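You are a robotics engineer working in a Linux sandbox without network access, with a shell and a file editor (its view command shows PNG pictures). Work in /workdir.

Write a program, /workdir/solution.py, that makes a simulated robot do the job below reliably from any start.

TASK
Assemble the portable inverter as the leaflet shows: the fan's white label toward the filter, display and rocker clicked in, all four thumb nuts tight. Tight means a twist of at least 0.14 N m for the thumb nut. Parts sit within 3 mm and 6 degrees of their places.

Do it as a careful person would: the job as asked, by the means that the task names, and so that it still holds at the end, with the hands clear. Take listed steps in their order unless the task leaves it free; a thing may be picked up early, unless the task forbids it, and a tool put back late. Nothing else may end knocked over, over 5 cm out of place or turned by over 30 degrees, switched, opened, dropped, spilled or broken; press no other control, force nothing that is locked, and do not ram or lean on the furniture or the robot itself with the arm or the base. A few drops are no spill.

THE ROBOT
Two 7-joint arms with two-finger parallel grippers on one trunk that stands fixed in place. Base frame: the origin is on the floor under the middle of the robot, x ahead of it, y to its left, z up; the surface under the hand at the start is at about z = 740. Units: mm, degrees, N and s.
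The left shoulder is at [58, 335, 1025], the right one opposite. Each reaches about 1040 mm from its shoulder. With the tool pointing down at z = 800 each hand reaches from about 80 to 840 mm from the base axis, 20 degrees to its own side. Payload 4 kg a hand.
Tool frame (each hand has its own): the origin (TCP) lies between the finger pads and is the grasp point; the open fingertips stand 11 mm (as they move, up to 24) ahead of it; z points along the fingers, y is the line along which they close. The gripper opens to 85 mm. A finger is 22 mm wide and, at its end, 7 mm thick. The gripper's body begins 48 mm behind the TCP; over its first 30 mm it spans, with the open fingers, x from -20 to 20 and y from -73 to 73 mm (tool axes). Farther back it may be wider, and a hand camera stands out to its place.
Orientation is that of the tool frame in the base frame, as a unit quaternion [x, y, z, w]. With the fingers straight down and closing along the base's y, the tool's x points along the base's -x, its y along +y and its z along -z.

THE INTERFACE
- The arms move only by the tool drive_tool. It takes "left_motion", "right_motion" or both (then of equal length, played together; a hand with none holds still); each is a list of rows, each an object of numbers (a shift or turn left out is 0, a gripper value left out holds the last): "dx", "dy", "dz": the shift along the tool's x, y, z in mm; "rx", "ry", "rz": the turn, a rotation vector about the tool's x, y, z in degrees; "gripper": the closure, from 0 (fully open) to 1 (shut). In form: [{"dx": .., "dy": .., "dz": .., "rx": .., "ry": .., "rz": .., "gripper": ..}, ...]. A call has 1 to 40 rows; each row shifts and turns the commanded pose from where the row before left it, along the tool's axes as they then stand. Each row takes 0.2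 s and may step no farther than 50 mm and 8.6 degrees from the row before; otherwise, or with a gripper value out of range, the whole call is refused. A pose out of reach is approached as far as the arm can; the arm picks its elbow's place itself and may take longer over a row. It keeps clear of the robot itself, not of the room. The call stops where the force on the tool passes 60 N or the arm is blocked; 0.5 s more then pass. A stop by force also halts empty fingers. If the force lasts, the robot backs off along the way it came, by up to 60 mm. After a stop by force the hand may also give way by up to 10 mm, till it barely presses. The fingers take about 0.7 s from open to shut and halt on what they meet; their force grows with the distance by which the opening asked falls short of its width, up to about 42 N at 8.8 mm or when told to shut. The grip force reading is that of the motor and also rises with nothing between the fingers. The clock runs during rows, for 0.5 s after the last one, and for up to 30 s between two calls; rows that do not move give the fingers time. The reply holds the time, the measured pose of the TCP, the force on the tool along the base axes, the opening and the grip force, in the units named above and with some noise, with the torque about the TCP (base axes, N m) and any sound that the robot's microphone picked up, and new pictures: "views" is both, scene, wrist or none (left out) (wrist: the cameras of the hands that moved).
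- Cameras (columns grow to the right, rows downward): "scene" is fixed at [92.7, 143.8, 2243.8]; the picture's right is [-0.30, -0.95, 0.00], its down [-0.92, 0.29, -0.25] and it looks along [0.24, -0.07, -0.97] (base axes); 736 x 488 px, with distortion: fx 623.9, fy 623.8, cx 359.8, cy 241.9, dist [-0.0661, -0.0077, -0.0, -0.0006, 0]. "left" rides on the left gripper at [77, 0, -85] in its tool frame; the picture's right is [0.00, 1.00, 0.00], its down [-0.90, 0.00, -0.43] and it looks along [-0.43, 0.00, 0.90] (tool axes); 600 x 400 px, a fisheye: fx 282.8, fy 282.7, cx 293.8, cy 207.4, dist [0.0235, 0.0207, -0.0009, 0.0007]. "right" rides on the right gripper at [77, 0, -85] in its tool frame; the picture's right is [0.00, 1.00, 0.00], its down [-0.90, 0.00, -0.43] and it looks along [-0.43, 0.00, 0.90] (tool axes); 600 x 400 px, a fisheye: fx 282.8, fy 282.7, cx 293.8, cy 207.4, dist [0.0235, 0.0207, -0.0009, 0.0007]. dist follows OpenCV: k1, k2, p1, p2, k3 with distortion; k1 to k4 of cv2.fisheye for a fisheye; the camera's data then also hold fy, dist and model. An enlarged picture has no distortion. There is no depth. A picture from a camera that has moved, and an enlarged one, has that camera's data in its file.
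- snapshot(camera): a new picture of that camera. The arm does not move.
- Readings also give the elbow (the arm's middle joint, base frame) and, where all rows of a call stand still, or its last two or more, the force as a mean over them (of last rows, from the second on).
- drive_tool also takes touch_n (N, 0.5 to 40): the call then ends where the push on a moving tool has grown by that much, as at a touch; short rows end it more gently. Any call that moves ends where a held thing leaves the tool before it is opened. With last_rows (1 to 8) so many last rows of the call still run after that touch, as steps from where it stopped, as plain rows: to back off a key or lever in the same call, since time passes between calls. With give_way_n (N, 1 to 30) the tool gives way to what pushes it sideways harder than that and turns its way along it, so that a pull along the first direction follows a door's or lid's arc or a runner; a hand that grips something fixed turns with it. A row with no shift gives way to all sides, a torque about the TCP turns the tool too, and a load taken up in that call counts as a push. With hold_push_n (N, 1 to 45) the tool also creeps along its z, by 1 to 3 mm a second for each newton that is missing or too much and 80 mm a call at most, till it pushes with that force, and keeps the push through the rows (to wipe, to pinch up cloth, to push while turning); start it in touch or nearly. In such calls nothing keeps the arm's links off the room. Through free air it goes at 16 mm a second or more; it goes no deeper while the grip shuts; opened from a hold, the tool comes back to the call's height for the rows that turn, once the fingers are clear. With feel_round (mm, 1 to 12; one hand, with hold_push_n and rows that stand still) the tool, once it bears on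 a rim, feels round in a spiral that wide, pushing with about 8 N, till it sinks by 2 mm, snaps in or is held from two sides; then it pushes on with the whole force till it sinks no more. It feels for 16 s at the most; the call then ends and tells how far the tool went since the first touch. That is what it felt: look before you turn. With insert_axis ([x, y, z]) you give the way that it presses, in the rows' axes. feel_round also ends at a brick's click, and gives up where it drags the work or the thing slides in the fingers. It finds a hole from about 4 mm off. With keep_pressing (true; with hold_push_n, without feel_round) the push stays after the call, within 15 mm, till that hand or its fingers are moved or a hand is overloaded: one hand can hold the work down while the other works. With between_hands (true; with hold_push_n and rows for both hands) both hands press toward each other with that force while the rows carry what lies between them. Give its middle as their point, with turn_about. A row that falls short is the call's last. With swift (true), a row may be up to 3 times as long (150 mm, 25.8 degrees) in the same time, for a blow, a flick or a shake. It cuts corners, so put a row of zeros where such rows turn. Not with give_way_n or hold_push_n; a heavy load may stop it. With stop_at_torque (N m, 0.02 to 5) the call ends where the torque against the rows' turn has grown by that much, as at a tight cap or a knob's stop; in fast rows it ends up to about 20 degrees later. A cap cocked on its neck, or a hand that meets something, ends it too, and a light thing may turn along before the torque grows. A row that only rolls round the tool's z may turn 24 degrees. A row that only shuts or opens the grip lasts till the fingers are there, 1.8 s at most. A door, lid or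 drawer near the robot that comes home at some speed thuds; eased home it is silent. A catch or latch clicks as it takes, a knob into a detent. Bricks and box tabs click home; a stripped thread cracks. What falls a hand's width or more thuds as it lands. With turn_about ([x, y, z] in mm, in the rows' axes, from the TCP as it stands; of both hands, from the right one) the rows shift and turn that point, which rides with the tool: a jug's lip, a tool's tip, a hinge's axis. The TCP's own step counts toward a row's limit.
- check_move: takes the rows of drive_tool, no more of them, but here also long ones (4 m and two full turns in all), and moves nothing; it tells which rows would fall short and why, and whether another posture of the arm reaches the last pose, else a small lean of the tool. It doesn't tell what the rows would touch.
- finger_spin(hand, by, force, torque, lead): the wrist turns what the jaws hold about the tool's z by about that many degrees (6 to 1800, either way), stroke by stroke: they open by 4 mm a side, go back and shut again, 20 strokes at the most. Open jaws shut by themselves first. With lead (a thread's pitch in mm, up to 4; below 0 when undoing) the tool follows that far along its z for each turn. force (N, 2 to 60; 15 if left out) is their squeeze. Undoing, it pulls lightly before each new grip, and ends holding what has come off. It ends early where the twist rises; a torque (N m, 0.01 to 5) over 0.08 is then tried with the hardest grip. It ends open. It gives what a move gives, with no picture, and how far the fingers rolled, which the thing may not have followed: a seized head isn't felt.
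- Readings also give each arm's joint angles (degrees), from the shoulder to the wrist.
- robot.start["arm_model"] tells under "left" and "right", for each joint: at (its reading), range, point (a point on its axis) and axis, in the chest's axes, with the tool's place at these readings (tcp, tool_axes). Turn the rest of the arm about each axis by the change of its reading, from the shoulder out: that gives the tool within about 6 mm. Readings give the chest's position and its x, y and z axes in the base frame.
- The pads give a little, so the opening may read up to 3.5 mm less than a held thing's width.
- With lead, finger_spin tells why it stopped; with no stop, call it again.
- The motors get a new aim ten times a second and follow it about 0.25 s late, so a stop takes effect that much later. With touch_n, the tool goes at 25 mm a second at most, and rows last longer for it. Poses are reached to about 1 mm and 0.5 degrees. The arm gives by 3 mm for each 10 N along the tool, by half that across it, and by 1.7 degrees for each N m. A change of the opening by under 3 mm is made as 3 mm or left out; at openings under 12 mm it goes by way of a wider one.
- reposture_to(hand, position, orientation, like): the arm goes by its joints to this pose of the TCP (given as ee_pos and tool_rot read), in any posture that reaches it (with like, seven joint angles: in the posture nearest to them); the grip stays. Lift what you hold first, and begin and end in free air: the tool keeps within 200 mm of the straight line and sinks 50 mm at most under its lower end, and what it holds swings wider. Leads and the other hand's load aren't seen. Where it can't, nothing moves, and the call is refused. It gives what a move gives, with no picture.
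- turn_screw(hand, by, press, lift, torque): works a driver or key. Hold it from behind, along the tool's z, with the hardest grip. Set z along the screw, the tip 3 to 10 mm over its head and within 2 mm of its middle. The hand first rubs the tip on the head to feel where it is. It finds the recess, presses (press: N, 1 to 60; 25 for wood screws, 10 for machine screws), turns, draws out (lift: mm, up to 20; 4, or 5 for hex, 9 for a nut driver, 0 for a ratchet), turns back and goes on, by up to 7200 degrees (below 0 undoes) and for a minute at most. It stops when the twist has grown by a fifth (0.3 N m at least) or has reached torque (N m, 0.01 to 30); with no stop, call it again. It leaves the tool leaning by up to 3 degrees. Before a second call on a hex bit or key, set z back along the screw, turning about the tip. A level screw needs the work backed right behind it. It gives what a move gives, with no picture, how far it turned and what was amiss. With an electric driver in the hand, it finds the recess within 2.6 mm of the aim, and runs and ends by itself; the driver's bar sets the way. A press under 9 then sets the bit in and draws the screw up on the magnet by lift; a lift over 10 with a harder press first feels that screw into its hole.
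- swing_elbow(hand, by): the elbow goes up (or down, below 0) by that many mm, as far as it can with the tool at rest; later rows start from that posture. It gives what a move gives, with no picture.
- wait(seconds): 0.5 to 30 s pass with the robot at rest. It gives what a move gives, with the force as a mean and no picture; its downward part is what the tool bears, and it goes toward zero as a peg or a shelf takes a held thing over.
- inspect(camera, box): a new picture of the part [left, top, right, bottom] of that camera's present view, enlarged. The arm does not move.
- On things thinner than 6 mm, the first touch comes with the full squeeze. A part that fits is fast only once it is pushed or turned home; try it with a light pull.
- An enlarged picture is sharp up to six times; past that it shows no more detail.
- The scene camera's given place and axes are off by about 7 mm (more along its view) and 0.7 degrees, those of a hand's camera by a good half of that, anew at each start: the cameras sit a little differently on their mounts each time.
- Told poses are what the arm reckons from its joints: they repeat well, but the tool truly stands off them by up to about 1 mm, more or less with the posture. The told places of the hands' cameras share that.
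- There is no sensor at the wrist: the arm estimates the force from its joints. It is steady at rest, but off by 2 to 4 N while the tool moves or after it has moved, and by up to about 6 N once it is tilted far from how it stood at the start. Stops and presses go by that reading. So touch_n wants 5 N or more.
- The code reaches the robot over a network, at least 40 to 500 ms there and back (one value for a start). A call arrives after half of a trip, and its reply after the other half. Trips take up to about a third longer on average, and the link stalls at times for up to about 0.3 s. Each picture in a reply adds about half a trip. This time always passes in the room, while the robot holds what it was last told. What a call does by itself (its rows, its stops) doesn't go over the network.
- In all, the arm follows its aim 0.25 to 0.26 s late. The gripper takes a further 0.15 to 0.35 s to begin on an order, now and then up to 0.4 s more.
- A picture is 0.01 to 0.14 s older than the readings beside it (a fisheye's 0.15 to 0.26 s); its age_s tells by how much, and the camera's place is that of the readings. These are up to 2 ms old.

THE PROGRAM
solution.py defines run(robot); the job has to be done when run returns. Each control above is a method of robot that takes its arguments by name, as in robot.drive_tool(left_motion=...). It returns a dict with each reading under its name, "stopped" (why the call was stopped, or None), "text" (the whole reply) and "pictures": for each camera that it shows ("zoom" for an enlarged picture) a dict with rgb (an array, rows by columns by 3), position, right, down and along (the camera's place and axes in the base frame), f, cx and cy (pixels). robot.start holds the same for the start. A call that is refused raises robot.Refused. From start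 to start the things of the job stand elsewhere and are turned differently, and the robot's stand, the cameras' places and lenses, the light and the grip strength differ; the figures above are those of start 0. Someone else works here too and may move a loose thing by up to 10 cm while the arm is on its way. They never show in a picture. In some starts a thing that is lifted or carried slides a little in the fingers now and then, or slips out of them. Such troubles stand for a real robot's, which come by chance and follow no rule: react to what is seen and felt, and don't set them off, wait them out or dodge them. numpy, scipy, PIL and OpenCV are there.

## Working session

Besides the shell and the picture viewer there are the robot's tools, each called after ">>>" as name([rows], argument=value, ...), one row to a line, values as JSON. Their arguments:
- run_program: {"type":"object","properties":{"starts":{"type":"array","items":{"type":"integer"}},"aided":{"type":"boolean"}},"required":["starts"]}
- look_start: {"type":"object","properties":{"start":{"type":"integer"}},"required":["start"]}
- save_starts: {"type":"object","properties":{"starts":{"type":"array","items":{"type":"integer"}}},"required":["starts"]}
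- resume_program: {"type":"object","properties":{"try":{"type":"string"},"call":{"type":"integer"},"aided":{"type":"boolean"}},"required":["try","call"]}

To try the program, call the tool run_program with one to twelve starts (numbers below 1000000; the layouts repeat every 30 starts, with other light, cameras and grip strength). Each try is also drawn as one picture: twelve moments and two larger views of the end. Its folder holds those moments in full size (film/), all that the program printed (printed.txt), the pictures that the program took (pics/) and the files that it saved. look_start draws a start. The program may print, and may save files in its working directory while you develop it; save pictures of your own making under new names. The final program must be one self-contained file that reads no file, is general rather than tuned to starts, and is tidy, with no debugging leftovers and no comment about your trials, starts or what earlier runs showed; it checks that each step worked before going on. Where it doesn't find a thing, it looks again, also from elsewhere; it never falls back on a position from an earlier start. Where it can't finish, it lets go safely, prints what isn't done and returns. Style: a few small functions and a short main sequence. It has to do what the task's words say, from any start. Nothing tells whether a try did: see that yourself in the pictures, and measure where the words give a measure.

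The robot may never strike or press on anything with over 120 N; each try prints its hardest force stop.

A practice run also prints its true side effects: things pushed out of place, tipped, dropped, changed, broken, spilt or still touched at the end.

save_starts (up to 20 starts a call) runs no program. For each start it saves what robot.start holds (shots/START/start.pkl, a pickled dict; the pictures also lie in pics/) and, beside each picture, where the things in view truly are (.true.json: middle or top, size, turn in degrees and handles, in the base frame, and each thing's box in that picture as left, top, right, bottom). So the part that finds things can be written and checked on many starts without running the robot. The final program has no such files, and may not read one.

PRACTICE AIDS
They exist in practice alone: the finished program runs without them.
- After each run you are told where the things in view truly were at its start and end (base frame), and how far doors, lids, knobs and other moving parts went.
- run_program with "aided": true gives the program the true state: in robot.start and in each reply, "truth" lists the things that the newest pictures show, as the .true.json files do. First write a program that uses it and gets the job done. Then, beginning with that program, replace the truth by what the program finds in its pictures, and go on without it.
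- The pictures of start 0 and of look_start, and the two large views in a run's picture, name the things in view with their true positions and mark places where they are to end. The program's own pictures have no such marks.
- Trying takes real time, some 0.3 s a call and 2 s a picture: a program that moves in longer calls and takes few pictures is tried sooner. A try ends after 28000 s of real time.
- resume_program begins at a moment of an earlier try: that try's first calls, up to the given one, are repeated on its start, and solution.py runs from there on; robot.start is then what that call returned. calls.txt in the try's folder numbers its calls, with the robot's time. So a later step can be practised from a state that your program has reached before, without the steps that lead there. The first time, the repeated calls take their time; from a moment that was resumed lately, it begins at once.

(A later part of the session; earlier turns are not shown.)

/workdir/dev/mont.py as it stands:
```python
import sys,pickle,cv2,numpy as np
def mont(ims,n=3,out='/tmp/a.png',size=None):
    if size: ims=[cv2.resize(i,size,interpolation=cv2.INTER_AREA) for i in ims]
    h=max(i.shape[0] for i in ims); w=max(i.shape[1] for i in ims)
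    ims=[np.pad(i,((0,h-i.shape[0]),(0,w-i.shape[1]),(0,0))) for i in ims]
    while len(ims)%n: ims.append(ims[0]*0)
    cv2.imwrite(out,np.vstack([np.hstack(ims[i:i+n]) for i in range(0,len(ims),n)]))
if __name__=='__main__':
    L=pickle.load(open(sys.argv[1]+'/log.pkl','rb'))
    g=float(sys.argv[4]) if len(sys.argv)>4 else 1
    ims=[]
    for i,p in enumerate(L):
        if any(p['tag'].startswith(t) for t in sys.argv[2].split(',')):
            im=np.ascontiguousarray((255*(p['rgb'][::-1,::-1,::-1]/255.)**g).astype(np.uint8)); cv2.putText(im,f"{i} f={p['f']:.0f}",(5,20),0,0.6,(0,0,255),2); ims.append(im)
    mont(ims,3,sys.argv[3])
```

```bash
cd /workdir && cat src/c_edges.py; cat dev/hook.py; cat dev/resume.py; cat dev/ed.py; cat build.sh; cat dev/lg.sh; ls dev runs
```

```text
# ---------------------------------------------------------------- fitting shapes to pictures

FLAT, FREE = (0, 1, 5), (0, 1, 2, 3, 4, 5)  # freedoms: shifts along and turns about x, y, z


def camera_pose(picture):
    pose = np.eye(4)
    pose[:3] = np.stack([picture[key] for key in ("right", "down", "along", "position")], 1)
    return pose


def sample(image, pixels, outside=0):
    flat = np.asarray(pixels, np.float32).reshape(-1, 2)
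    padded = np.pad(flat, ((0, 1024 - len(flat) % 1024), (0, 0))).reshape(-1, 1024, 2)
    values = cv2.remap(image, padded, None, cv2.INTER_LINEAR, borderValue=outside)
    return values.reshape(-1, *image.shape[2:])[:len(flat)].reshape(pixels.shape[:-1] + image.shape[2:])


class View:
    """An enlarged picture, with its camera's pose and the tints that the table has in it."""

    def __init__(self, picture, pose, table_tint=None):
        self.focal, self.centre = picture["f"], np.array([picture["cx"], picture["cy"]])
        self.pose, self.table_tint = pose, table_tint
        self.image = cv2.GaussianBlur(np.asarray(picture["rgb"], np.float32), (0, 0), 0.7)
        slopes = np.linalg.norm(self.image[::4, 2:] - self.image[::4, :-2], axis=2) / 2
        self.grain = max(1.5, 2.2 * float(np.percentile(slopes, 40)))
        self.open = np.pad(np.ones_like(self.image[4:-4, 4:-4, 0]), 4)

    def block(self, pose, shape):
        """Marks what the shape hides as out of sight."""
        for corners in apply(pose, shape.corners).reshape(-1, 8, 3):
            if ((corners - self.eye) @ self.pose[:3, 2]).min() > 1:
                cv2.fillConvexPoly(self.open, cv2.convexHull(self.project(corners).astype(np.int32)), 0)

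    @property
    def eye(self):
        return self.pose[:3, 3]

    def tints(self):
        """Brightness, red against blue, and green against both, as logarithms."""
        mix = np.float32([[1 / 3, 1 / 3, 1 / 3], [1, 0, -1], [-0.5, 1, -0.5]])
        return np.log(cv2.GaussianBlur(self.image, (0, 0), 0.8) + 6) @ mix.T

    def distances(self):
        """For eight directions, quarter pixels to the nearest edge that runs that way."""
        dx, dy = cv2.Sobel(self.image, -1, 1, 0), cv2.Sobel(self.image, -1, 0, 1)
        edges = cv2.Canny(dx.astype(np.int16), dy.astype(np.int16), 7 * self.grain, 12 * self.grain, L2gradient=True) > 0
        doubled = np.angle(np.sum((dy[edges] - 1j * dx[edges]) ** 2, axis=1))
        maps = np.ones((8, *edges.shape), np.uint8)
        for sector, blank in enumerate(maps):
            blank[edges] = np.cos(doubled - sector * np.pi / 4) < 0.77
            blank[:] = np.minimum(4 * cv2.distanceTransform(blank, cv2.DIST_L2, 3), 255)
        return maps

    def project(self, points):
        local = (points - self.eye) @ self.pose[:3, :3]
        return self.centre + self.focal * local[..., :2] / np.maximum(local[..., 2:], 1)

    def sees(self, points, others=()):
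        seen = sample(self.open, self.project(points)) > 0.99
        for pose, shape in others:
            seen[seen] = ~hidden(points[seen], self.eye, pose, shape, 0.5)
        return seen


def marks_from(view, shape, pose):
    """Places and directions of the shape's marks, round outlines as this view has them."""
    points, ways = apply(pose, shape.marks[:, :3]), shape.marks[:, 3:6] @ pose[:3, :3].T
    return points + shape.marks[:, 9:] * unit(np.cross(ways, points - view.eye)), ways


def visible_marks(view, shape, pose, others=()):
    points, ways = marks_from(view, shape, pose)
    sights, normals = unit(points - view.eye), shape.marks[:, 6:9] @ pose[:3, :3].T
    end_on = np.abs((sights * ways).sum(1)) > 0.97
    edge_on = np.abs((sights * normals).sum(1)) < 0.25 * normals.any(1)
    seen = view.sees(points, others) & ~end_on & ~edge_on
    seen[seen] = ~hidden(points[seen], view.eye, pose, shape, -0.05)
    return seen


def scan_across(view, points, ways, reach):
    """Slope of the picture across each mark, and pixels across it per mm that it moves."""
    pixels = view.project(points)
    along = unit(view.project(points + 0.1 * ways) - pixels)
    across = along[:, ::-1] * [-1, 1]
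    grid = pixels[:, None] + np.arange(-reach - 1, reach + 2)[:, None] * across[:, None]
    limit = np.array(view.image.shape[1::-1]) - 1
    colours = sum(sample(view.image, np.clip(grid + k * along[:, None], 0, limit)) for k in (-3, -1, 1, 3)) / 4
    slopes = np.linalg.norm(colours[:, 2:] - colours[:, :-2], axis=2) / (2 * view.grain)
    gains = np.stack([((view.project(points + 0.1 * axis) - pixels) * across).sum(1) / 0.1 for axis in np.eye(3)], 1)
    return slopes, gains


def scan(views, shape, pose, reach, others):
    """Slopes across all marks in sight, and how the six freedoms move the marks."""
    slopes, gains = [], []
    for view in views:
        points, ways = marks_from(view, shape, pose)
        seen = visible_marks(view, shape, pose, others)
        slope, gain = scan_across(view, points[seen], ways[seen], reach)
        levers = points[seen] - apply(pose, shape.middle)
        slopes.append(slope)
        gains.append(np.hstack([gain, np.radians(np.cross(levers, gain))]))
    return np.vstack(slopes), np.vstack(gains)


def nearest_edges(slopes, spread):
    """For each mark, the offset in pixels of the likeliest edge and how clear that edge is."""
    left, middle, right = slopes[:, :-2], slopes[:, 1:-1], slopes[:, 2:]
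    clear = np.where((middle >= left) & (middle > right), middle ** 2 / (1 + middle ** 2), 0)
    offsets = np.arange(middle.shape[1]) - middle.shape[1] // 2 + np.clip(
        (right - left) / (2 * np.maximum(2 * middle - left - right, 1e-6)), -0.5, 0.5)
    best = (clear * middle ** 0.25 * np.exp(-0.5 * (offsets / spread) ** 2)).argmax(1)
    rows = np.arange(len(best))
    return offsets[rows, best], clear[rows, best]


def moved(shape, pose, step):
    middle = apply(pose, shape.middle)
    return shift(*(middle + step[:3])) @ turn(*step[3:]) @ shift(*-middle) @ pose


@dataclass
class Fit:
    pose: np.ndarray
    support: float  # share of the marks in sight that lie on an edge of the picture


def refine(views, shape, pose, freedoms=FLAT, others=(), spreads=(4, 3, 2, 1.5, 1, 1)):
    """Draws the shape onto the nearest edges."""
    for spread in spreads:
        slopes, gains = scan(views, shape, pose, int(2 * spread) + 2, others)
        if len(slopes) < 12:
            return Fit(pose, 0.0)
        offsets, clear = nearest_edges(slopes, spread)
        gains, step = gains[:, freedoms], np.zeros(len(freedoms))
        for _ in range(4):
            weights = clear ** 2 / (1 + ((offsets - gains @ step) / (0.7 * spread)) ** 2) ** 2
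            weighted = gains.T * weights
            step = np.linalg.solve(weighted @ gains + 0.3 * np.eye(len(step)), weighted @ offsets)
        pose = moved(shape, pose, step @ np.eye(6)[list(freedoms)])
    return Fit(pose, float(np.sum(clear * np.exp(-0.5 * ((offsets - gains @ step) / 1.2) ** 2)) / (len(clear) + 5)))


def edge_distances(view, points, ways):
    """For marks at many poses, the pixels to the nearest edge that runs their way."""
    pixels = view.project(points)
    along = view.project(points + ways) - pixels
    sector = np.rint(np.arctan2(along[..., 1], along[..., 0]) * (8 / np.pi)).astype(int) % 8
    column, row = np.clip(pixels + 0.5, 0, np.array(view.open.shape[::-1]) - 1).astype(int).transpose(2, 0, 1)
    return view.distances[sector, row, column] / np.float32(4)


def snap(views, shape, pose, spans, others=()):
    """The pose within the spans of the six freedoms that puts most marks on edges."""
    random, middle, sights = np.random.default_rng(0), apply(pose, shape.middle), []
    for view in views:
        chosen = random.permutation(np.flatnonzero(visible_marks(view, shape, pose, others)))[:180 // len(views)]
        points, ways = marks_from(view, shape, pose)
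        sights.append((view, points[chosen] - middle, ways[chosen]))
    reach = max(view.focal / math.dist(view.eye, middle) for view in views) * (
        max(spans[:3]) + math.radians(max(spans[3:])) * shape.radius / 2)
    steps = random.uniform(-1, 1, (2500, 6)) * spans
    steps[0] = 0
    for blur in np.geomspace(max(reach / 7, 2), 1.2, 7):
        turns = Rotation.from_rotvec(-steps[:, 3:], degrees=True).as_matrix()
        distances = np.hstack([edge_distances(view, points @ turns + middle + steps[:, None, :3], ways @ turns)
                               for view, points, ways in sights])
        best = steps[np.argsort(-np.sum(1 / (1 + distances / blur), axis=1), kind="stable")[:30]]
        nudged = np.repeat(best, 20, 0) + random.normal(size=(600, 6)) * spans * 0.7 * blur / reach
        slides = np.hstack([pose[:3, :3].T, np.zeros((3, 3))]) * spans  # long edges leave these ways loose
        slid = best[random.integers(5, size=150)] + random.uniform(-1, 1, (150, 1)) * np.tile(slides, (50, 1))
        steps = np.clip(np.vstack([best, nudged, slid]), -np.array(spans), spans)
    return moved(shape, pose, steps[0])


def fit(views, shape, pose, spans, others=()):
    """Finds the shape near a pose; a span of 0 fixes that freedom."""
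    freedoms = tuple(np.flatnonzero(spans))
    near = refine(views, shape, pose, freedoms, others)
    far = refine(views, shape, snap(views, shape, pose, spans, others), freedoms, others)
    return far if far.support > near.support + 0.015 else near


def flat(mm, degrees):
    return mm, mm, 0, 0, 0, degrees


def free(mm, degrees):
    return mm, mm, mm, degrees, degrees, degrees


def mount_error(pad_views, tool, views, shape, guess):
    """How a hand's camera is off its told place, judged by the pads and by a thing on the table."""
    pads = pad_shape()
    seen_pads = Fit(tool, 0.0)
    for mm in (13, 6, 3):
        seen_pads = fit(pad_views, pads, seen_pads.pose, (mm, mm, 13, 0, 0, 1.5))
    seen_pads = refine(pad_views, pads, seen_pads.pose, FREE)
    seen = [refine([view], shape, fit([view], shape, guess, (20, 20, 10, 0, 0, 3)).pose, FREE) for view in views]

    def pose_of(values):
        return shift(*values[:3]) @ turn(*values[3:6])

    def miss(view, error, marks, true_pose, seen_pose):
        told_pose = view.pose @ inverse(view.pose @ error) @ true_pose
        return (view.project(apply(told_pose, marks)) - view.project(apply(seen_pose, marks))).ravel() / view.focal

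    def misses(values):
        error, pose = pose_of(values), guess @ shift(*values[6:8]) @ turn(z=values[8])
        return np.hstack([miss(pad_views[0], error, pads.marks[:, :3], tool, seen_pads.pose) / 2,
                          *(miss(view, error, shape.marks[::8, :3], pose, found.pose) for view, found in zip(views, seen))])

    result = optimize.least_squares(misses, np.zeros(9))
    mount_error.info=[round(f.support,2) for f in [seen_pads,*seen]],np.round(result.fun.std()*1000,2)  #DEV
    if min(found.support for found in [seen_pads, *seen]) < 0.25 or result.fun.std() > 0.002:
        raise Trouble("the camera's place is not clear")
    return pose_of(result.x)




# ======================= DEV HOOKS
import sys, os, time, pickle, traceback, re
np.set_printoptions(precision=2, suppress=True, linewidth=200)
def V6(T): return np.r_[T[:3,3], rotation_of(T)]
class Dev: n=0; t=0; bench=None; k=0; truth={}
class Spy:
    def __init__(s, robot): s.r=robot; s.start=robot.start; s.Refused=robot.Refused
    def __getattr__(s, name):
        def call(**k):
            r=getattr(s.r,name)(**k); Dev.n+=1; Dev.t=r.get('time_s',Dev.t)
            h=k.get('hand') or ('left' if 'left_motion' in k else 'right' if 'right_motion' in k else None)
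            extra=' | '.join(l for l in r['text'].split('\n') if l and not re.match(r'(time_s|left_|right_|chest|\w+ joints allow)',l))
            if 'heard' in r['text']: print('HEARD',repr(r.get('heard')),[x for x in r if not x.startswith(('left','right'))])
            if h:
                rows=k.get(h+'_motion'); o={a:b for a,b in k.items() if not a.endswith('motion') and a not in('hand','position','orientation','like')}
                print(f"  #{Dev.n} t={Dev.t} {name[:6]} {h[0]} {len(rows) if rows else ''} {o or ''} p={r[h+'_ee_pos']} F={r[h+'_contact_force']} op={r[h+'_opening']}/{r[h+'_grasp_force']}", np.round(r[h+'_joint angles']).astype(int) if name[0] in 'rf' else '', 'STOP '+r['stopped'] if r['stopped'] else '', extra[:300])
            elif name=='wait' and 'sound' in r['text']: print('  wait',extra[:200])
            return r
        return call
def overlay(view,items,g=0.7,others=()):
    im=np.ascontiguousarray((255*(view.image[...,::-1]/255)**g).astype('u1'))
    for k,(pose,shape) in enumerate(items):
        P,W=marks_from(view,shape,pose); s=visible_marks(view,shape,pose,others)
        a=view.project(P[s]); t=unit(view.project(P[s]+0.1*W[s])-a)
        for u,v in zip(a,t): cv2.line(im,tuple(((u-2.5*v)*16).astype(int)),tuple(((u+2.5*v)*16).astype(int)),[(0,0,255),(0,255,0),(255,0,255),(0,255,255)][k%4],1,cv2.LINE_AA,4)
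    return np.ascontiguousarray(im[::-1,::-1])
def wrap(owner,name):
    def deco(f):
        if owner is None: old=globals()[name]; globals()[name]=lambda *a,**k:f(old,*a,**k)
        else: old=getattr(owner,name); setattr(owner,name,lambda *a,**k:f(old,*a,**k))
    return deco
@wrap(Arm,'inspect')
def _(old,arm,*a,**k):
    v=old(arm,*a,**k); v.n=Dev.n
    with open('views.pkl','ab') as f: pickle.dump(dict(n=Dev.n,side=arm.side,pose=v.pose,f=v.focal,c=v.centre,tint=v.table_tint,tool=arm.pose,opening=arm.opening,err=arm.mount_error,box=a[0]),f)
    return v
@wrap(None,'fit')
def _(old,views,shape,pose,spans,others=()):
    f=old(views,shape,pose,spans,others); who=sys._getframe(2).f_code.co_name
    if who not in('recognise','mount_error'):
        name=next((t.name for t in Dev.bench.things if t.shape is shape),'?'); m=shift(*shape.middle)
        print(f"  FIT {who} {name} v{[v.n for v in views]} s={f.support:.2f} c={likeness(views,shape,f.pose,others):.2f} n={[int(visible_marks(v,shape,f.pose,others).sum()) for v in views]} d={V6(inverse(pose@m)@f.pose@m)}")
        for v in views: cv2.imwrite(f'ov/{v.n:03d}_{name}.jpg',overlay(v,[(f.pose,shape)],others=others))
        with open('fits.pkl','ab') as o: pickle.dump(dict(name=name,views=[(v.n,v.pose,np.packbits(v.open>0)) for v in views],pose=pose,spans=spans,found=f.pose,others=[(p,s.boxes) for p,s in others]),o)
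    return f
@wrap(Bench,'check')
def _(old,b,thing,views,pose,*a):
    f=old(b,thing,views,pose,*a); print(f"   check {thing.name} {apply(f.pose,thing.shape.middle).round()} {f.support:.2f}"); return f
@wrap(None,'mount_error')
def _(old,*a):
    try: e=old(*a); print('MOUNT',V6(e)); return e
    finally: print('MOUNTINFO',getattr(mount_error,'info',None))
@wrap(Bench,'__init__')
def _(old,b,robot): old(b,robot); Dev.bench=b
@wrap(Bench,'identify')
def _(old,b,views):
    old(b,views)
    print('SURVEY',Dev.n,'wall',b.wall_y,[(t.name,None if t.pose is None else t.centre.round().astype(int).tolist()) for t in b.things])
    for v in views: cv2.imwrite(f'ov/{v.n:03d}_survey.jpg',overlay(v,b.pairs()))
def state(b):
    return dict(things=[(t.name,t.pose) for t in b.things],bare=b.open_table,wall=b.wall_y,room=b.room[0][1].boxes,arms=[dict(mount_error=a.mount_error,table_tint=a.table_tint,parking=a.parking,aim=a.aim,mount=a.mount,joints=a.joints,lens={k:a.lens[k] for k in('f','cx','cy')}) for a in b.arms])
@wrap(None,'mount')
def _(old,b,seat):
    i=[s is seat for s in SEATS].index(True)
    print(f'== STEP {i} {seat.name} call={Dev.n} t={Dev.t} real={time.time()-Dev.t0:.0f} cpu={time.process_time():.0f}')
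    pickle.dump(state(b),open(f'state_{Dev.n}.pkl','wb')); return old(b,seat)
@wrap(None,'pick_up')
def _(old,b,thing,take):
    T=thing.pose@take.grip.pose@take.lean
    print(f'TAKE {thing.name} {take.arm.side} w={take.grip.width} tilt={arccos(-T[2,2]):.0f} cost={take.cost:.1f}'); return old(b,thing,take)
@wrap(None,'seat_error')
def _(old,b,arm,thing,place):
    e=old(b,arm,thing,place); print(f'ERROR {thing.name} {e[0]:.2f} {e[1]:.2f}'); return e
@wrap(None,'lower')
def _(old,b,arm,seat,place):
    ok=old(b,arm,seat,place); print(f'HEIGHT {seat.name} {ok}',V6(inverse(b.chassis.pose@place)@arm.load.pose),'hold',V6(arm.grip.pose@arm.hold)); return ok
@wrap(None,'stand_clear')
def _(old,b):
    if sys.exc_info()[0]: print('WHERE',' > '.join(f.name for f in traceback.extract_tb(sys.exc_info()[2]) if f.name not in('_','<lambda>')))
    return old(b)
@wrap(None,'run')
def _(old,robot):
    out=sys.stdout; sys.stdout=open('log.txt','w',buffering=1); os.makedirs('ov',exist_ok=True); Dev.t0=time.time(); cv2.setNumThreads(1)
    try: old(Spy(robot))
    except Exception: traceback.print_exc(file=sys.stdout); print(traceback.format_exc()[-60:],file=out)
    print(f'== END call={Dev.n} t={Dev.t} real={time.time()-Dev.t0:.0f} cpu={time.process_time():.0f}')

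exec(open('/workdir/dev/restore.py').read())
def resumed(robot,path):
    S=pickle.load(open(path,'rb'))
    robot.start['pictures']={h:robot.r.snapshot(camera=h)['pictures'][h] for h in('left','right')}; Dev.n+=2
    b=Bench(robot); k=restore(b,S)
    for a in b.arms: a.read(robot.start)
    return b,k
def main(f):
    def run(robot):
        out=sys.stdout; sys.stdout=open('log.txt','w',buffering=1); os.makedirs('ov',exist_ok=True); Dev.t0=time.time(); cv2.setNumThreads(1)
        try: f(Spy(robot))
        except Exception: traceback.print_exc(file=sys.stdout); print(traceback.format_exc()[-250:],file=out)
        print(f'== END call={Dev.n} t={Dev.t} real={time.time()-Dev.t0:.0f} cpu={time.process_time():.0f}')
    globals()['run']=run
def sub(f,*pairs):
    import glob
    f=f if '/' in f else glob.glob('/workdir/src/'+f+'*')[0]; s=open(f).read()
    for a,b in zip(pairs[::2],pairs[1::2]):
        assert a in s,(f,a); s=s.replace(a,b)
    open(f,'w').write(s)
def cut(f,a,b,new):
    import glob
    f=f if '/' in f else glob.glob('/workdir/src/'+f+'*')[0]; s=open(f).read()
    i=s.index(a); j=s.index(b,i+1) if b else len(s); open(f,'w').write(s[:i]+new+s[j:])
#!/bin/sh
# ./build.sh dev|final
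cd /workdir
if [ "$1" = final ]; then cat src/*.py | grep -v '#DEV' > solution.py; else cat src/*.py dev/hook.py $2 > solution.py; fi
python -m py_compile solution.py && wc -l solution.py
#!/bin/sh
# lg.sh RUN 'start pattern' ['end pattern'] : compact log; ALL=1 keeps plain moves
f=$(ls -d /workdir/runs/$1 | head -1)/log.txt
awk "/$2/,/${3:-NEVERMATCH}/" $f | grep -v '^   ' | grep -v '^  File' | grep -v 'FIT side_view' | { [ -n "$ALL" ] && cat || grep -v '^  #.* drive_ . [0-9]*  p=.*op=[0-9.]*/[0-9.]*   $'; } | sed -e "s/, 'insert_axis': \[[^]]*\]//" -e 's/; the commanded pose.*//' -e "s/{'touch_n': \([0-9.]*\)}/T\1/" -e 's/np.float64//g' -e 's/\(\.[0-9][0-9]\)[0-9]*/\1/g' -e 's/  */ /g' | cut -c1-${W:-220}
dev:
ba.py
base.py
dims_chassis.txt
dims_parts.txt
e1.py
ed.py
hook.py
kin.py
lg.sh
lib.py
m_chassis.py
m_finger.py
m_parts.py
meas.py
mont.py
mount3.pkl
ov.py
pick.py
plan.sh
reach.py
restore.py
resume.py
shots.py
states
sum.py
t_found.py
t_parts.py
t_plan.py
t_survey.py

runs:
003_start3
004_start3
005_start0
006_start17
006_start21
006_start26
006_start6
007_start3
008_start100
008_start104
009_start100
009_start104
009_start109
009_start114
010_start100
011_start100
012_start100
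013_start100
014_start120
014_start121
014_start122
014_start123
014_start124
014_start125
014_start126
014_start127
014_start128
014_start129
014_start131
014_start132
015_start133
015_start135
015_start136
015_start137
015_start138
015_start140
015_start141
015_start142
015_start143
015_start145
015_start146
015_start147
016_start137
016_start141
016_start142
016_start146
016_start148
016_start149
017_start153
017_start154
017_start156
017_start172
```

```bash
cd /workdir && cat dev/lib.py dev/ov.py dev/restore.py dev/sum.py dev/t_plan.py; dev/lg.sh '017*156' 'STEP 6' 'WHERE' | head -60
```

```text
import sys,glob,pickle,time,os,json
sys.path.insert(0,'/workdir/dev')
exec(compile(''.join(open(f).read() for f in sorted(glob.glob('/workdir/src/*.py'))),'/workdir/solution.py','exec'))
from mont import mont
from reach import truth
np.set_printoptions(precision=2,suppress=True,linewidth=200)
def P6(x): return shift(*x[:3])@turn(*x[3:])
def V6(T): return np.r_[T[:3,3],rotation_of(T)]
def overlay(view,items,g=0.7,others=()):
    im=np.ascontiguousarray((255*(view.image[...,::-1]/255)**g).astype('u1'))
    for k,(pose,shape) in enumerate(items):
        P,W=marks_from(view,shape,pose); s=visible_marks(view,shape,pose,others)
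        a=view.project(P[s]); t=unit(view.project(P[s]+0.1*W[s])-a)
        for u,v in zip(a,t): cv2.line(im,tuple(((u-2.5*v)*16).astype(int)),tuple(((u+2.5*v)*16).astype(int)),[(0,0,255),(0,255,0),(255,0,255),(0,255,255)][k%4],1,cv2.LINE_AA,4)
    return np.ascontiguousarray(im[::-1,::-1])
NAMES={'inverter chassis':'chassis','board rail':'rail','tested circuit board':'board','case fan':'fan','air filter':'filter','louvred end plate':'louvre','outlet end plate':'outlet','inverter cover':'cover','thumb nut':'nut','display module':'display','power rocker':'rocker','plate stand':'stand'}
from shots import start as shot_start
def unpickle(f):
    f=open(f,'rb'); out=[]
    while True:
        try: out.append(pickle.load(f))
        except EOFError: return out
def rundir(r): return glob.glob(f'/workdir/runs/{r}')[0]
def load_views(r,want=None):
    d=rundir(r); M=unpickle(d+'/views.pkl'); F=sorted(glob.glob(d+'/pics/*zoom.png'),key=lambda f:int(os.path.basename(f).split('_')[0])); V={}
    tint={m['side']:m['tint'] for m in M if m['tint'] is not None}; err={m['side']:m['err'] for m in M}
    st=glob.glob(d+'/state_*.pkl')
    if st:
        for h,a in zip(('right','left'),pickle.load(open(st[0],'rb'))['arms']): tint[h]=a['table_tint']; err[h]=a['mount_error']
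    for m,f in zip(M,F[-len(M):]):
        if want and not want(m): continue
        v=View(dict(rgb=cv2.imread(f)[...,::-1],f=m['f'],cx=m['c'][0],cy=m['c'][1]),m['pose']@inverse(m['err'])@err[m['side']],tint.get(m['side']))
        if m['box'] not in PAD_BOXES: v.block(m['tool'],finger_shape(round(m['opening'])))
        v.m=m; V[m['n']]=v
    return V
def states(r): return sorted(int(f.split('_')[-1][:-4]) for f in glob.glob(rundir(r)+'/state_*.pkl'))
class FakeRobot: start=shot_start(0)
def load_bench(r,n=None):
    S=pickle.load(open(f'{rundir(r)}/state_{n or states(r)[0]}.pkl','rb')); b=Bench(FakeRobot); restore(b,S); return b
exec(open('/workdir/dev/restore.py').read())
exec(open('/workdir/dev/meas.py').read())
import sys,glob,cv2,os
sys.path.insert(0,'/workdir/dev')
from mont import mont
run=glob.glob(f'/workdir/runs/{sys.argv[1]}')[0]; ims=[]
for a in sys.argv[2:]:
    for f in sorted(glob.glob(f'{run}/ov/{a}*.jpg')) or sorted(glob.glob(f'{run}/pics/{a}*.png')) or sorted(glob.glob(f'{run}/{a}')):
        im=cv2.imread(f); cv2.putText(im,os.path.basename(f)[:-4],(5,25),0,0.9,(0,255,255),2); ims.append(im)
s=int(os.environ.get('S',420)); mont(ims,min(len(ims),4 if len(ims)!=6 else 3),size=(s,s*ims[0].shape[0]//ims[0].shape[1]))
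def restore(b,S):
    keep=[]
    for name,pose in S['things']:
        t=next(t for t in b.things if t.name==name and t not in keep); t.pose=pose; keep.append(t)
    gone=[t for t in b.things if t not in keep]
    for seat in SEATS[:len(gone)]:
        t=next(t for t in gone if t.name==seat.name and t in b.things); b.build_in(t,seat.pose)
    b.open_table=S['bare'].copy(); b.map_room(type('S',(),dict(bare=np.zeros(GRID.shape[:2]))))
    for a,d in zip(b.arms,S['arms']): a.__dict__.update(d); a.pose=a.aim
    b.first_place=b.chassis.pose
    return len(gone)
# one-screen summary of runs: sum.py RUNGLOB...   (Q=1: only steps with anything unusual)
import sys,glob,re,os
for g in sys.argv[1:]:
  for d in sorted(glob.glob('/workdir/runs/'+g)):
    steps=[['']]
    for l in open(d+'/log.txt'):
        l=l.strip(); o=steps[-1]
        if m:=re.match(r'== STEP (\d+) (\w+) call=(\d+)',l): steps.append([f'{m[2]}@{m[3]}'])
        elif m:=re.match(r'TAKE (\w+) (\w)\w+ w=(\d+)\S* tilt=(\d+)',l): o.append(f'{m[1] if not o[0].startswith(m[1]) else ""}[{m[2]}{m[3]} t{m[4]}]')
        elif m:=re.match(r'HEIGHT \w+ (\w)\w+ \[([^]]*)\]',l): o.append(('H' if m[1]=='T' else '!NOT-IN')+'('+','.join('%.1f'%float(x) for x in m[2].split()[:3])+')')
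        elif m:=re.match(r'ERROR \w+ (\S+) (\S+)',l): o.append('E(%.1f,%.1f)'%(float(m[1]),float(m[2])))
        elif l.startswith('Trouble'): o.append('!'+l[9:110])
        elif l.startswith('WHERE'): o.append('<'+'>'.join(l.split(' > ')[-3:])+'>')
        elif l.startswith('HEARD'): o.append(('!' if 'snap' not in l else '')+'~'+l[6:l.index('[')].strip())
        elif 'feel_round' in l: o.append('!feel')
        elif 'left the tool' in l: o.append('!LEFT')
        elif m:=re.search(r'fingers rolled: (\d+)',l): o.append('r'+m[1]+('*' if 'torque asked' in l else '!?' if 'STOP' in l else ''))
        elif l.startswith(('Not done','The inverter','== END')) or re.match(r'\w*Error',l): steps.append(['!'+l[:90]])
    print('##',os.path.basename(d),'L%d'%(int(d.split('start')[1])%30))
    print(' | '.join(' '.join(s) for s in steps if '!' in ' '.join(s) or not os.environ.get('Q')))
# offline kinematic run of the whole job from a run's first state: python dev/t_plan.py RUN...
exec(open('/workdir/dev/lib.py').read())
import traceback
class Fake:
    start=shot_start(0)
    class Refused(Exception): pass
    def __init__(s): s.t=0
    def bind(s,b): s.b=b; s.A={a.side:a for a in b.arms}; s.P={a.side:a.aim for a in b.arms}; s.O={h:85 for h in s.A}; s.J={a.side:a.joints for a in b.arms}; s.W={h:0 for h in s.A}
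    def reply(s,**k):
        r=dict(stopped=None,text='',heard='snap')
        for h in s.A: r.update({h+'_ee_pos':s.P[h][:3,3],h+'_tool_rot':Rotation.from_matrix(s.P[h][:3,:3]).as_quat(),h+'_opening':s.O[h],h+'_joint angles':s.J[h]})
        return r|k
    def drive_tool(s,**k):
        h='left' if 'left_motion' in k else 'right'; a=s.A[h]; worst=9
        for r in k[h+'_motion']:
            s.t+=0.2
            if 'gripper' in r: s.O[h]=max(s.W[h],85*(1-r['gripper'])); s.W[h]=0; s.t+=1
            p=s.P[h]@shift(*[r.get(x,0) for x in('dx','dy','dz')])@turn(*[r.get(x,0) for x in('rx','ry','rz')])
            j=a.posture(p)
            if j is None: print(f'   !! {h} unreachable row',p[:3,3],[f.name for f in traceback.extract_stack()[3:-3]])
            else: s.J[h]=j
            s.P[h]=p
            worst=min(worst,gap(p,hand_shape(round(s.O[h])),s.b.pairs(a.load,s.b.other(a).load,CUR[0])+s.b.room+s.b.other(a).bodies()[:1]))
        if worst<0: print(f'   !! {h} hand gap {worst:.1f}',[f.name for f in traceback.extract_stack()[3:-3]])
        s.t+=0.8; return s.reply()
    def reposture_to(s,hand,position,orientation,like):
        s.P[hand]=shift(*position); s.P[hand][:3,:3]=Rotation.from_quat(orientation).as_matrix(); s.t+=1+np.abs(np.array(like)-s.J[hand]).max()/20; s.J[hand]=np.array(like); return s.reply()
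    def finger_spin(s,hand,**k): return s.reply(stopped='torque asked',**{'fingers rolled':2})
    def wait(s,seconds): s.t+=1.3; return s.reply()
CUR=[None]
Arm.inspect=lambda arm,*a,**k:arm.call('wait',seconds=0.5) and None
Bench.refit=lambda *a,**k:None
Bench.survey=lambda b:print('   survey')
side_view=lambda *a:[]; check_label=lambda *a:None; visible_marks=lambda *a:np.zeros(1); fit=lambda v,s,p,*a:Fit(p,1.0)
def seat_error(b,arm,thing,place):
    arm.open_to(60); h=thing.pose[2,3]-(b.chassis.pose@place)[2,3]
    if thing.name=='nut' or getattr(thing,'looked',0): return 0,0
    thing.looked=1; return 0,max(h,3*(thing.name in('display','rocker')))
_c=close_on
def close_on(arm,thing,grip):
    arm.robot.W[arm.side]=grip.width; CUR[0]=thing; print(f' [{arm.side[0]} w{grip.width:.0f} t{arccos(-arm.pose[2,2]):.0f} e{arm.joints[3]:.0f}',end=''); _c(arm,thing,grip)
_l=let_go
def let_go(arm): print(f' > t{arccos(-arm.pose[2,2]):.0f} e{arm.joints[3]:.0f} j{arm.joints[6]:.0f}{" air" if arm.pose[2,3]>930 else ""}]',end=''); _l(arm)
_m=mount
def mount(b,seat):
    t=time.process_time(); print(' ',seat.name,end=''); _m(b,seat); t=time.process_time()-t; print(f' ({t:.0f}s)' if t>4 else '',end='')
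_B=Bench
_p=persist
def persist(b,step,tries=1): return _p(b,step,1)
for r in sys.argv[1:] or ['*']:
  for d in sorted(glob.glob(f'/workdir/dev/states/L{r}.pkl')):
    R=Fake(); b=_B(R); restore(b,pickle.load(open(d,'rb'))); R.bind(b); Bench=lambda robot:b
    for a in b.arms: b.choose_parking(a)
    print(d[-7:-4],end=''); run(R)
== STEP 6 louvre call=343 t=576.4 real=587 cpu=53
TAKE louvre right w=75.8 tilt=31 cost=8.4
 #345 t=584.0 repost r p=[399.7, -296.3, 911.2] F=[-2.1, 1.1, 1.1] op=60.4/0.0 [ 35 19 2 123 40 51 -98] 
 FIT refit louvre v[347] s=0.85 c=0.95 n=[175] d=[ 0.22 -0.77 -0.64 0.01 0.31 1.68]
 FIT refit louvre v[351] s=0.90 c=0.91 n=[162] d=[-0.29 -0.1 0.04 0. 0.32 0.24]
 #353 t=593.9 drive_ r 7 T8.0 p=[404.9, -307.6, 766.9] F=[-1.4, 0.4, 2.4] op=85.1/0.1 
Trouble: the fingers did not close on the louvre
WHERE persist > mount > fetch > regrip > pick_up > take_hold > reach_for > close_on
== STEP 6 louvre call=381 t=643.8 real=642 cpu=58
TAKE louvre right w=75.8 tilt=31 cost=12.6
 #382 t=652.7 repost l p=[375.6, 339.6, 1074.9] F=[-1.0, 1.0, 0.0] op=85.1/0.0 [-30 -1 -1 109 -28 76 -79] 
 #383 t=659.8 repost r p=[466.3, -354.4, 904.7] F=[-0.8, 0.9, -0.2] op=85.1/0.1 [-10 43 0 78 -8 89 -36] 
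 FIT refit louvre v[385] s=0.81 c=0.97 n=[204] d=[ 0.45 -0.36 -0.23 -0.17 0.81 0.25]
 FIT refit louvre v[388] s=0.83 c=0.90 n=[187] d=[-0.65 0.17 0.53 -0.01 -0.01 0.14]
 #390 t=668.4 drive_ r 7 T8.0 p=[452.5, -347.5, 766.2] F=[-0.6, -2.5, 0.8] op=85.1/0.0 
Trouble: the fingers did not close on the louvre
WHERE persist > mount > fetch > regrip > pick_up > take_hold > reach_for > close_on
== STEP 6 louvre call=416 t=713.3 real=698 cpu=63
TAKE louvre right w=75.8 tilt=29 cost=16.7
 #417 t=723.0 repost l p=[375.7, 339.7, 1075.0] F=[-0.4, 0.2, 1.1] op=85.1/0.1 [-30 -1 -2 109 -28 76 -80] 
 #418 t=727.0 repost r p=[403.3, -294.1, 905.1] F=[-1.3, -0.1, 3.5] op=85.1/0.1 [ 32 17 0 126 43 46 -98] 
 FIT refit louvre v[420] s=0.83 c=0.93 n=[179] d=[-0.48 -0.52 -0.66 0.17 0.73 2.25]
 FIT refit louvre v[423] s=0.89 c=0.92 n=[162] d=[-0.37 -0.18 -0.13 -0.02 0.18 0.1 ]
 #425 t=735.8 drive_ r 7 T8.0 p=[409.4, -305.1, 766.2] F=[-1.9, -0.3, 1.0] op=85.1/0.0 
Trouble: the fingers did not close on the louvre
WHERE persist > mount > fetch > regrip > pick_up > take_hold > reach_for > close_on
== STEP 6 louvre call=453 t=785.5 real=755 cpu=69
TAKE louvre right w=75.8 tilt=32 cost=16.7
 #454 t=795.0 repost l p=[376.1, 339.4, 1074.4] F=[0.0, 0.1, 1.5] op=85.1/0.1 [-29 -1 -1 109 -28 76 -80] 
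 #455 t=802.0 repost r p=[472.5, -349.5, 904.9] F=[-0.9, -0.2, -1.3] op=85.1/0.1 [ -9 45 0 75 -8 91 -36] 
 FIT refit louvre v[457] s=0.81 c=0.96 n=[204] d=[-0.35 -0.57 -0. -0.03 0.76 1.2 ]
 FIT refit louvre v[460] s=0.84 c=0.89 n=[187] d=[-0.31 -0.25 0.43 0.01 0.05 0.09]
 #462 t=810.7 drive_ r 7 T8.0 p=[457.5, -342.2, 766.1] F=[0.1, -1.3, -0.1] op=85.1/0.1 
Trouble: the fingers did not close on the louvre
WHERE persist > mount > fetch > regrip > pick_up > take_hold > reach_for > close_on
```

```bash
cd /workdir && ALL=1 dev/lg.sh '017*156' 'STEP 6' 'WHERE' | grep -B3 'Trouble' | cut -c1-200; S=500 python dev/ov.py '017*156' 347 351 388
```

```text
 #352 t=591.8 drive_ r 1 p=[398.8, -296.0, 787.5] F=[-2.6, -1.1, 0.2] op=85.1/0.0 
 #353 t=593.9 drive_ r 7 T8.0 p=[404.9, -307.6, 766.9] F=[-1.4, 0.4, 2.4] op=85.1/0.1 
 #354 t=596.0 drive_ r 1 p=[403.0, -310.3, 774.6] F=[-6.3, -3.7, 20.0] op=59.7/17.1 
Trouble: the fingers did not close on the louvre
--
 #389 t=666.3 drive_ r 1 p=[464.5, -353.1, 788.5] F=[0.1, -0.5, -0.1] op=85.1/0.0 
 #390 t=668.4 drive_ r 7 T8.0 p=[452.5, -347.5, 766.2] F=[-0.6, -2.5, 0.8] op=85.1/0.0 
 #391 t=669.7 drive_ r 1 p=[451.7, -349.7, 771.2] F=[-4.2, -3.3, 8.5] op=64.8/8.9 
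Trouble: the fingers did not close on the louvre
--
 #424 t=733.7 drive_ r 1 p=[402.2, -294.0, 788.2] F=[-3.4, -0.7, 0.9] op=85.1/0.0 
 #425 t=735.8 drive_ r 7 T8.0 p=[409.4, -305.1, 766.2] F=[-1.9, -0.3, 1.0] op=85.1/0.0 
 #426 t=737.5 drive_ r 1 p=[408.4, -307.1, 771.0] F=[-4.7, -2.4, 12.4] op=65.2/9.6 
Trouble: the fingers did not close on the louvre
--
 #461 t=808.6 drive_ r 1 p=[468.4, -347.8, 787.6] F=[1.0, -2.4, -2.2] op=85.1/0.0 
 #462 t=810.7 drive_ r 7 T8.0 p=[457.5, -342.2, 766.1] F=[0.1, -1.3, -0.1] op=85.1/0.1 
 #463 t=812.3 drive_ r 1 p=[457.0, -344.1, 770.9] F=[-2.1, -3.1, 5.9] op=65.5/6.8 
Trouble: the fingers did not close on the louvre
```

View /tmp/a.png

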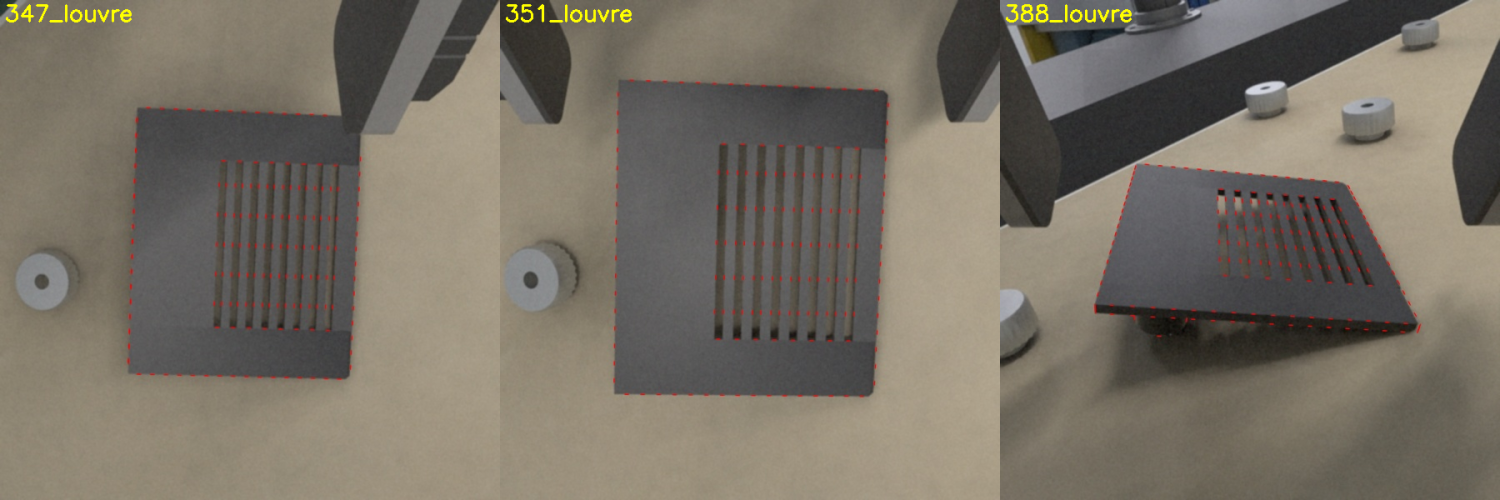

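```bash
cd /workdir && ALL=1 W=170 dev/lg.sh '017*172' 'STEP 3 filter call=235' 'WHERE' | head -120 | grep -v repost | tail -n +8 | head -75
```

```text
 #244 t=488.9 drive_ r 1 p=[685.3, -124.4, 850.2] F=[0.6, 0.3, 2.4] op=12.2/0.1 
 #245 t=491.1 drive_ r 7 T8.0 p=[691.5, -125.3, 826.0] F=[-0.4, 1.5, 0.5] op=12.2/0.1 
 #246 t=492.9 drive_ r 1 p=[691.7, -125.2, 826.4] F=[0.0, 1.7, 0.8] op=4.0/45.6 
 #247 t=495.0 drive_ r 5 p=[691.9, -125.0, 861.5] F=[0.3, 1.0, -0.8] op=4.0/45.6 
 #248 t=496.7 drive_ r 4 p=[690.9, -125.3, 958.8] F=[0.0, 1.8, -0.6] op=4.0/45.8 
 FIT refit chassis v[251] s=0.75 c=0.99 n=[370] d=[-0.12 -0.58 0. 0. 0. 0.01]
 FIT refit filter v[253, 255] s=0.85 c=0.75 n=[19, 205] d=[-4.27 3.38 -1.51 -0.14 -0.5 -0.09]
 #256 t=507.3 drive_ r 3 p=[654.5, 71.7, 928.2] F=[0.4, 0.1, 0.3] op=4.0/46.2 
 #257 t=510.6 drive_ r 17 T8.0 p=[654.5, 72.5, 885.1] F=[-1.1, 0.8, 1.0] op=4.0/45.6 STOP stopped in row 12 (right hand): the force on the tool changed by as much as was 
 FIT refit chassis v[259] s=0.69 c=0.93 n=[144] d=[-0.04 0.59 -0. -0. 0. -0. ]
 FIT refit filter v[259, 261] s=0.87 c=0.96 n=[22, 195] d=[ 0.93 -0.1 0.06 0.54 1.36 -0.48]
 #262 t=518.3 drive_ r 9 T8.0 p=[653.6, 68.9, 844.6] F=[0.2, 1.9, 0.4] op=4.0/45.8 
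 FIT refit chassis v[264] s=0.72 c=0.94 n=[111] d=[ 0.26 -0.11 -0. -0. 0. -0. ]
 FIT refit filter v[264, 266] s=0.76 c=1.00 n=[29, 78] d=[-0.93 -0.66 -0.54 -0.58 1.14 -0. ]
 #267 t=524.1 drive_ r 1 T8.0 p=[653.3, 68.6, 844.8] F=[-0.9, -0.6, -0.1] op=4.0/45.8 
 FIT refit chassis v[269] s=0.73 c=0.89 n=[110] d=[-0.01 0.06 -0. -0. 0. -0. ]
 FIT refit filter v[269, 271] s=0.74 c=0.99 n=[29, 83] d=[-0.11 0.24 -0.2 0.67 0.23 -0.66]
 #272 t=529.9 drive_ r 1 T8.0 p=[653.2, 68.2, 845.5] F=[-0.6, 1.3, 0.9] op=4.0/45.9 
 #273 t=532.2 drive_ r 7 T10 p=[652.7, 69.2, 841.7] F=[-4.4, -1.2, 9.3] op=4.0/45.7 
 #274 t=533.4 drive_ r 1 T10 p=[652.6, 69.3, 841.5] F=[-4.5, -1.1, 8.9] op=4.0/45.2 
 #275 t=534.5 drive_ r 1 T10 p=[652.5, 69.4, 841.4] F=[-5.0, -1.6, 10.5] op=4.0/45.8 
 #276 t=551.5 drive_ r 8 {'hold_push_n': 20, 'feel_round': 3} p=[650.5, 70.2, 838.3] F=[-7.1, -0.6, 9.5] op=4.0/45.8 the right tool went since the first touch: [-2.0, 0.7
HEIGHT filter False [ 2.82 3.31 10.81 0.28 -1.05 3.29] hold [-5.57 3.14 -2.15 0.48 2.24 -1.24]
 #277 t=553.7 drive_ r 6 p=[652.1, 66.6, 959.5] F=[-0.9, 1.9, -0.8] op=4.0/45.5 
 #278 t=554.8 drive_ r 1 p=[651.0, 70.4, 961.7] F=[-0.5, 1.6, -0.3] op=4.0/46.0 
 FIT refit chassis v[281] s=0.77 c=0.93 n=[414] d=[-0.32 -0.53 0. 0. 0. 0.06]
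 FIT refit filter v[283, 285] s=0.85 c=0.71 n=[28, 203] d=[ 0.01 2.42 2.7 1.05 -0.15 0.58]
 #286 t=564.4 drive_ r 3 p=[654.2, 69.6, 926.3] F=[-0.1, 0.4, 0.3] op=4.0/45.5 
 #287 t=568.7 drive_ r 17 T8.0 p=[655.2, 68.9, 842.5] F=[-0.5, 1.3, 0.4] op=4.0/45.6 
 FIT refit chassis v[289] s=0.70 c=0.92 n=[112] d=[ 0.17 0.67 -0. -0. 0. 0. ]
 FIT refit filter v[289, 291] s=0.82 c=1.00 n=[29, 68] d=[ 0.08 -1.68 -1.21 -0.3 0.04 -0.11]
 #292 t=574.5 drive_ r 1 T8.0 p=[654.4, 68.4, 843.9] F=[0.2, -0.2, -0.3] op=4.0/45.7 
 FIT refit chassis v[294] s=0.69 c=0.91 n=[108] d=[ 0.21 -0.06 -0. -0. 0. 0. ]
 FIT refit filter v[294, 296] s=0.74 c=1.00 n=[21, 85] d=[ 0.09 0.02 0.21 -0.09 -0.59 0.52]
 #297 t=580.2 drive_ r 1 T8.0 p=[654.4, 68.6, 843.7] F=[-0.9, 0.1, -0.3] op=4.0/46.3 
 FIT refit chassis v[299] s=0.72 c=0.93 n=[112] d=[-0.17 0.1 -0. -0. 0. 0. ]
 FIT refit filter v[299, 301] s=0.75 c=1.00 n=[28, 87] d=[-0.06 0.02 -0.21 0.23 0.32 -0.35]
 #302 t=586.2 drive_ r 1 T8.0 p=[654.4, 68.3, 843.1] F=[-0.6, 1.7, 0.9] op=4.0/45.8 
 #303 t=588.5 drive_ r 7 T10 p=[654.8, 68.9, 837.8] F=[-1.6, 0.0, 5.0] op=4.0/46.2 
 #304 t=589.6 drive_ r 1 T10 p=[654.9, 69.0, 837.8] F=[-0.5, 0.7, 4.0] op=4.0/46.0 
 #305 t=590.7 drive_ r 1 T10 p=[654.9, 68.9, 837.8] F=[0.0, 0.8, 5.2] op=4.0/45.8 
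 #306 t=607.8 drive_ r 8 {'hold_push_n': 20, 'feel_round': 3} p=[653.1, 68.5, 836.4] F=[4.5, -1.0, 8.8] op=4.0/46.1 the right tool went since the first touch: [-1.6, -0.3
HEIGHT filter True [-0.58 -0.44 10.52 -0.85 -0.23 -0.61] hold [-5.14 4.39 -0.69 1.38 1.84 -0.63]
 #307 t=609.7 drive_ r 1 p=[653.0, 68.3, 836.2] F=[-0.4, 1.0, 0.7] op=13.0/0.0 
 #308 t=611.4 drive_ r 4 p=[639.4, 70.3, 861.7] F=[1.0, 0.8, 0.0] op=13.0/0.0 
 #309 t=612.5 drive_ r 1 p=[644.8, 67.3, 861.9] F=[0.4, 2.1, 0.1] op=13.0/0.0 
 #310 t=614.4 drive_ r 1 p=[644.7, 67.3, 862.4] F=[0.1, 1.7, 0.1] op=60.1/0.0 
 FIT refit filter v[312, 314] s=0.49 c=0.62 n=[48, 78] d=[-0.06 0.56 -1.33 0.13 -0.14 0.04]
ERROR filter 0.93 9.38
 #315 t=620.3 drive_ r 2 p=[652.0, 66.8, 853.0] F=[-0.2, -0.2, -0.8] op=60.1/0.0 
 #316 t=622.0 drive_ r 1 p=[651.5, 66.5, 852.7] F=[0.3, -0.3, -0.6] op=0.0/36.1 
 #317 t=623.7 drive_ r 4 p=[651.5, 66.7, 842.9] F=[0.6, 1.4, 0.6] op=0.0/36.2 
 #318 t=626.2 drive_ r 8 {'hold_push_n': 10} p=[652.0, 66.9, 824.3] F=[-4.5, -2.4, 10.9] op=0.0/35.9 
 #319 t=628.7 drive_ r 8 {'hold_push_n': 30} p=[652.0, 66.8, 824.2] F=[-12.1, -8.0, 30.2] op=0.0/35.9 
 #320 t=631.0 drive_ r 7 p=[651.2, 67.2, 838.6] F=[-0.7, 0.8, 0.4] op=0.0/36.0 
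 #321 t=632.5 drive_ r 3 p=[651.5, 66.8, 853.7] F=[-0.5, 1.3, -0.8] op=0.0/35.8 
 #322 t=634.2 drive_ r 1 p=[651.5, 66.9, 853.3] F=[-0.6, 1.3, -0.7] op=60.1/0.2 
 FIT refit filter v[324, 326] s=0.47 c=0.80 n=[34, 20] d=[ 1.64 -2.86 -10.73 -0.91 5.81 -0.73]
ERROR filter 2.64 -0.89
 #327 t=639.9 drive_ r 1 p=[651.5, 66.9, 853.3] F=[-0.5, 1.3, -0.7] op=60.1/0.0 
 #328 t=641.6 drive_ r 1 p=[651.5, 66.9, 853.4] F=[-0.6, 1.3, -0.9] op=0.0/39.6 
 #329 t=644.0 drive_ r 7 p=[651.5, 66.5, 831.9] F=[0.0, 1.2, -0.1] op=0.0/39.8 
 #330 t=646.5 drive_ r 8 {'hold_push_n': 10} p=[652.4, 66.9, 824.1] F=[-3.1, -0.5, 9.5] op=0.0/39.8 
 #331 t=649.0 drive_ r 8 {'hold_push_n': 30} p=[652.5, 66.8, 824.1] F=[-11.9, -6.8, 30.4] op=0.0/40.3 
 #332 t=651.3 drive_ r 7 p=[650.5, 66.4, 837.7] F=[-1.6, 1.0, -0.8] op=0.0/40.3 
 #333 t=652.9 drive_ r 3 p=[651.9, 67.0, 853.3] F=[-0.4, 0.8, -0.3] op=0.0/39.9 
 #334 t=654.7 drive_ r 1 p=[651.8, 66.7, 853.3] F=[-0.5, 0.7, 0.1] op=60.1/0.0 
 FIT refit filter v[336, 338] s=0.68 c=0.83 n=[40, 6] d=[-0.76 -4.24 -6.15 -2.21 -5.22 0.62]
ERROR filter 6.90 -6.35
Trouble: no hand gets at the filter and its place
WHERE persist > mount > fetch
```

```bash
cd /workdir && S=400 python dev/ov.py '017*172' 253_f 255_f 299_f 301_f 312_f 314_f 324_f 336_f; grep -E '#(276|306) ' runs/017_start172/log.txt | cut -c200-600
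```

```text
  the right tool went since the first touch: [-2.0, 0.7, -3.1]
 the right tool went since the first touch: [-1.6, -0.3, -1.3]
```

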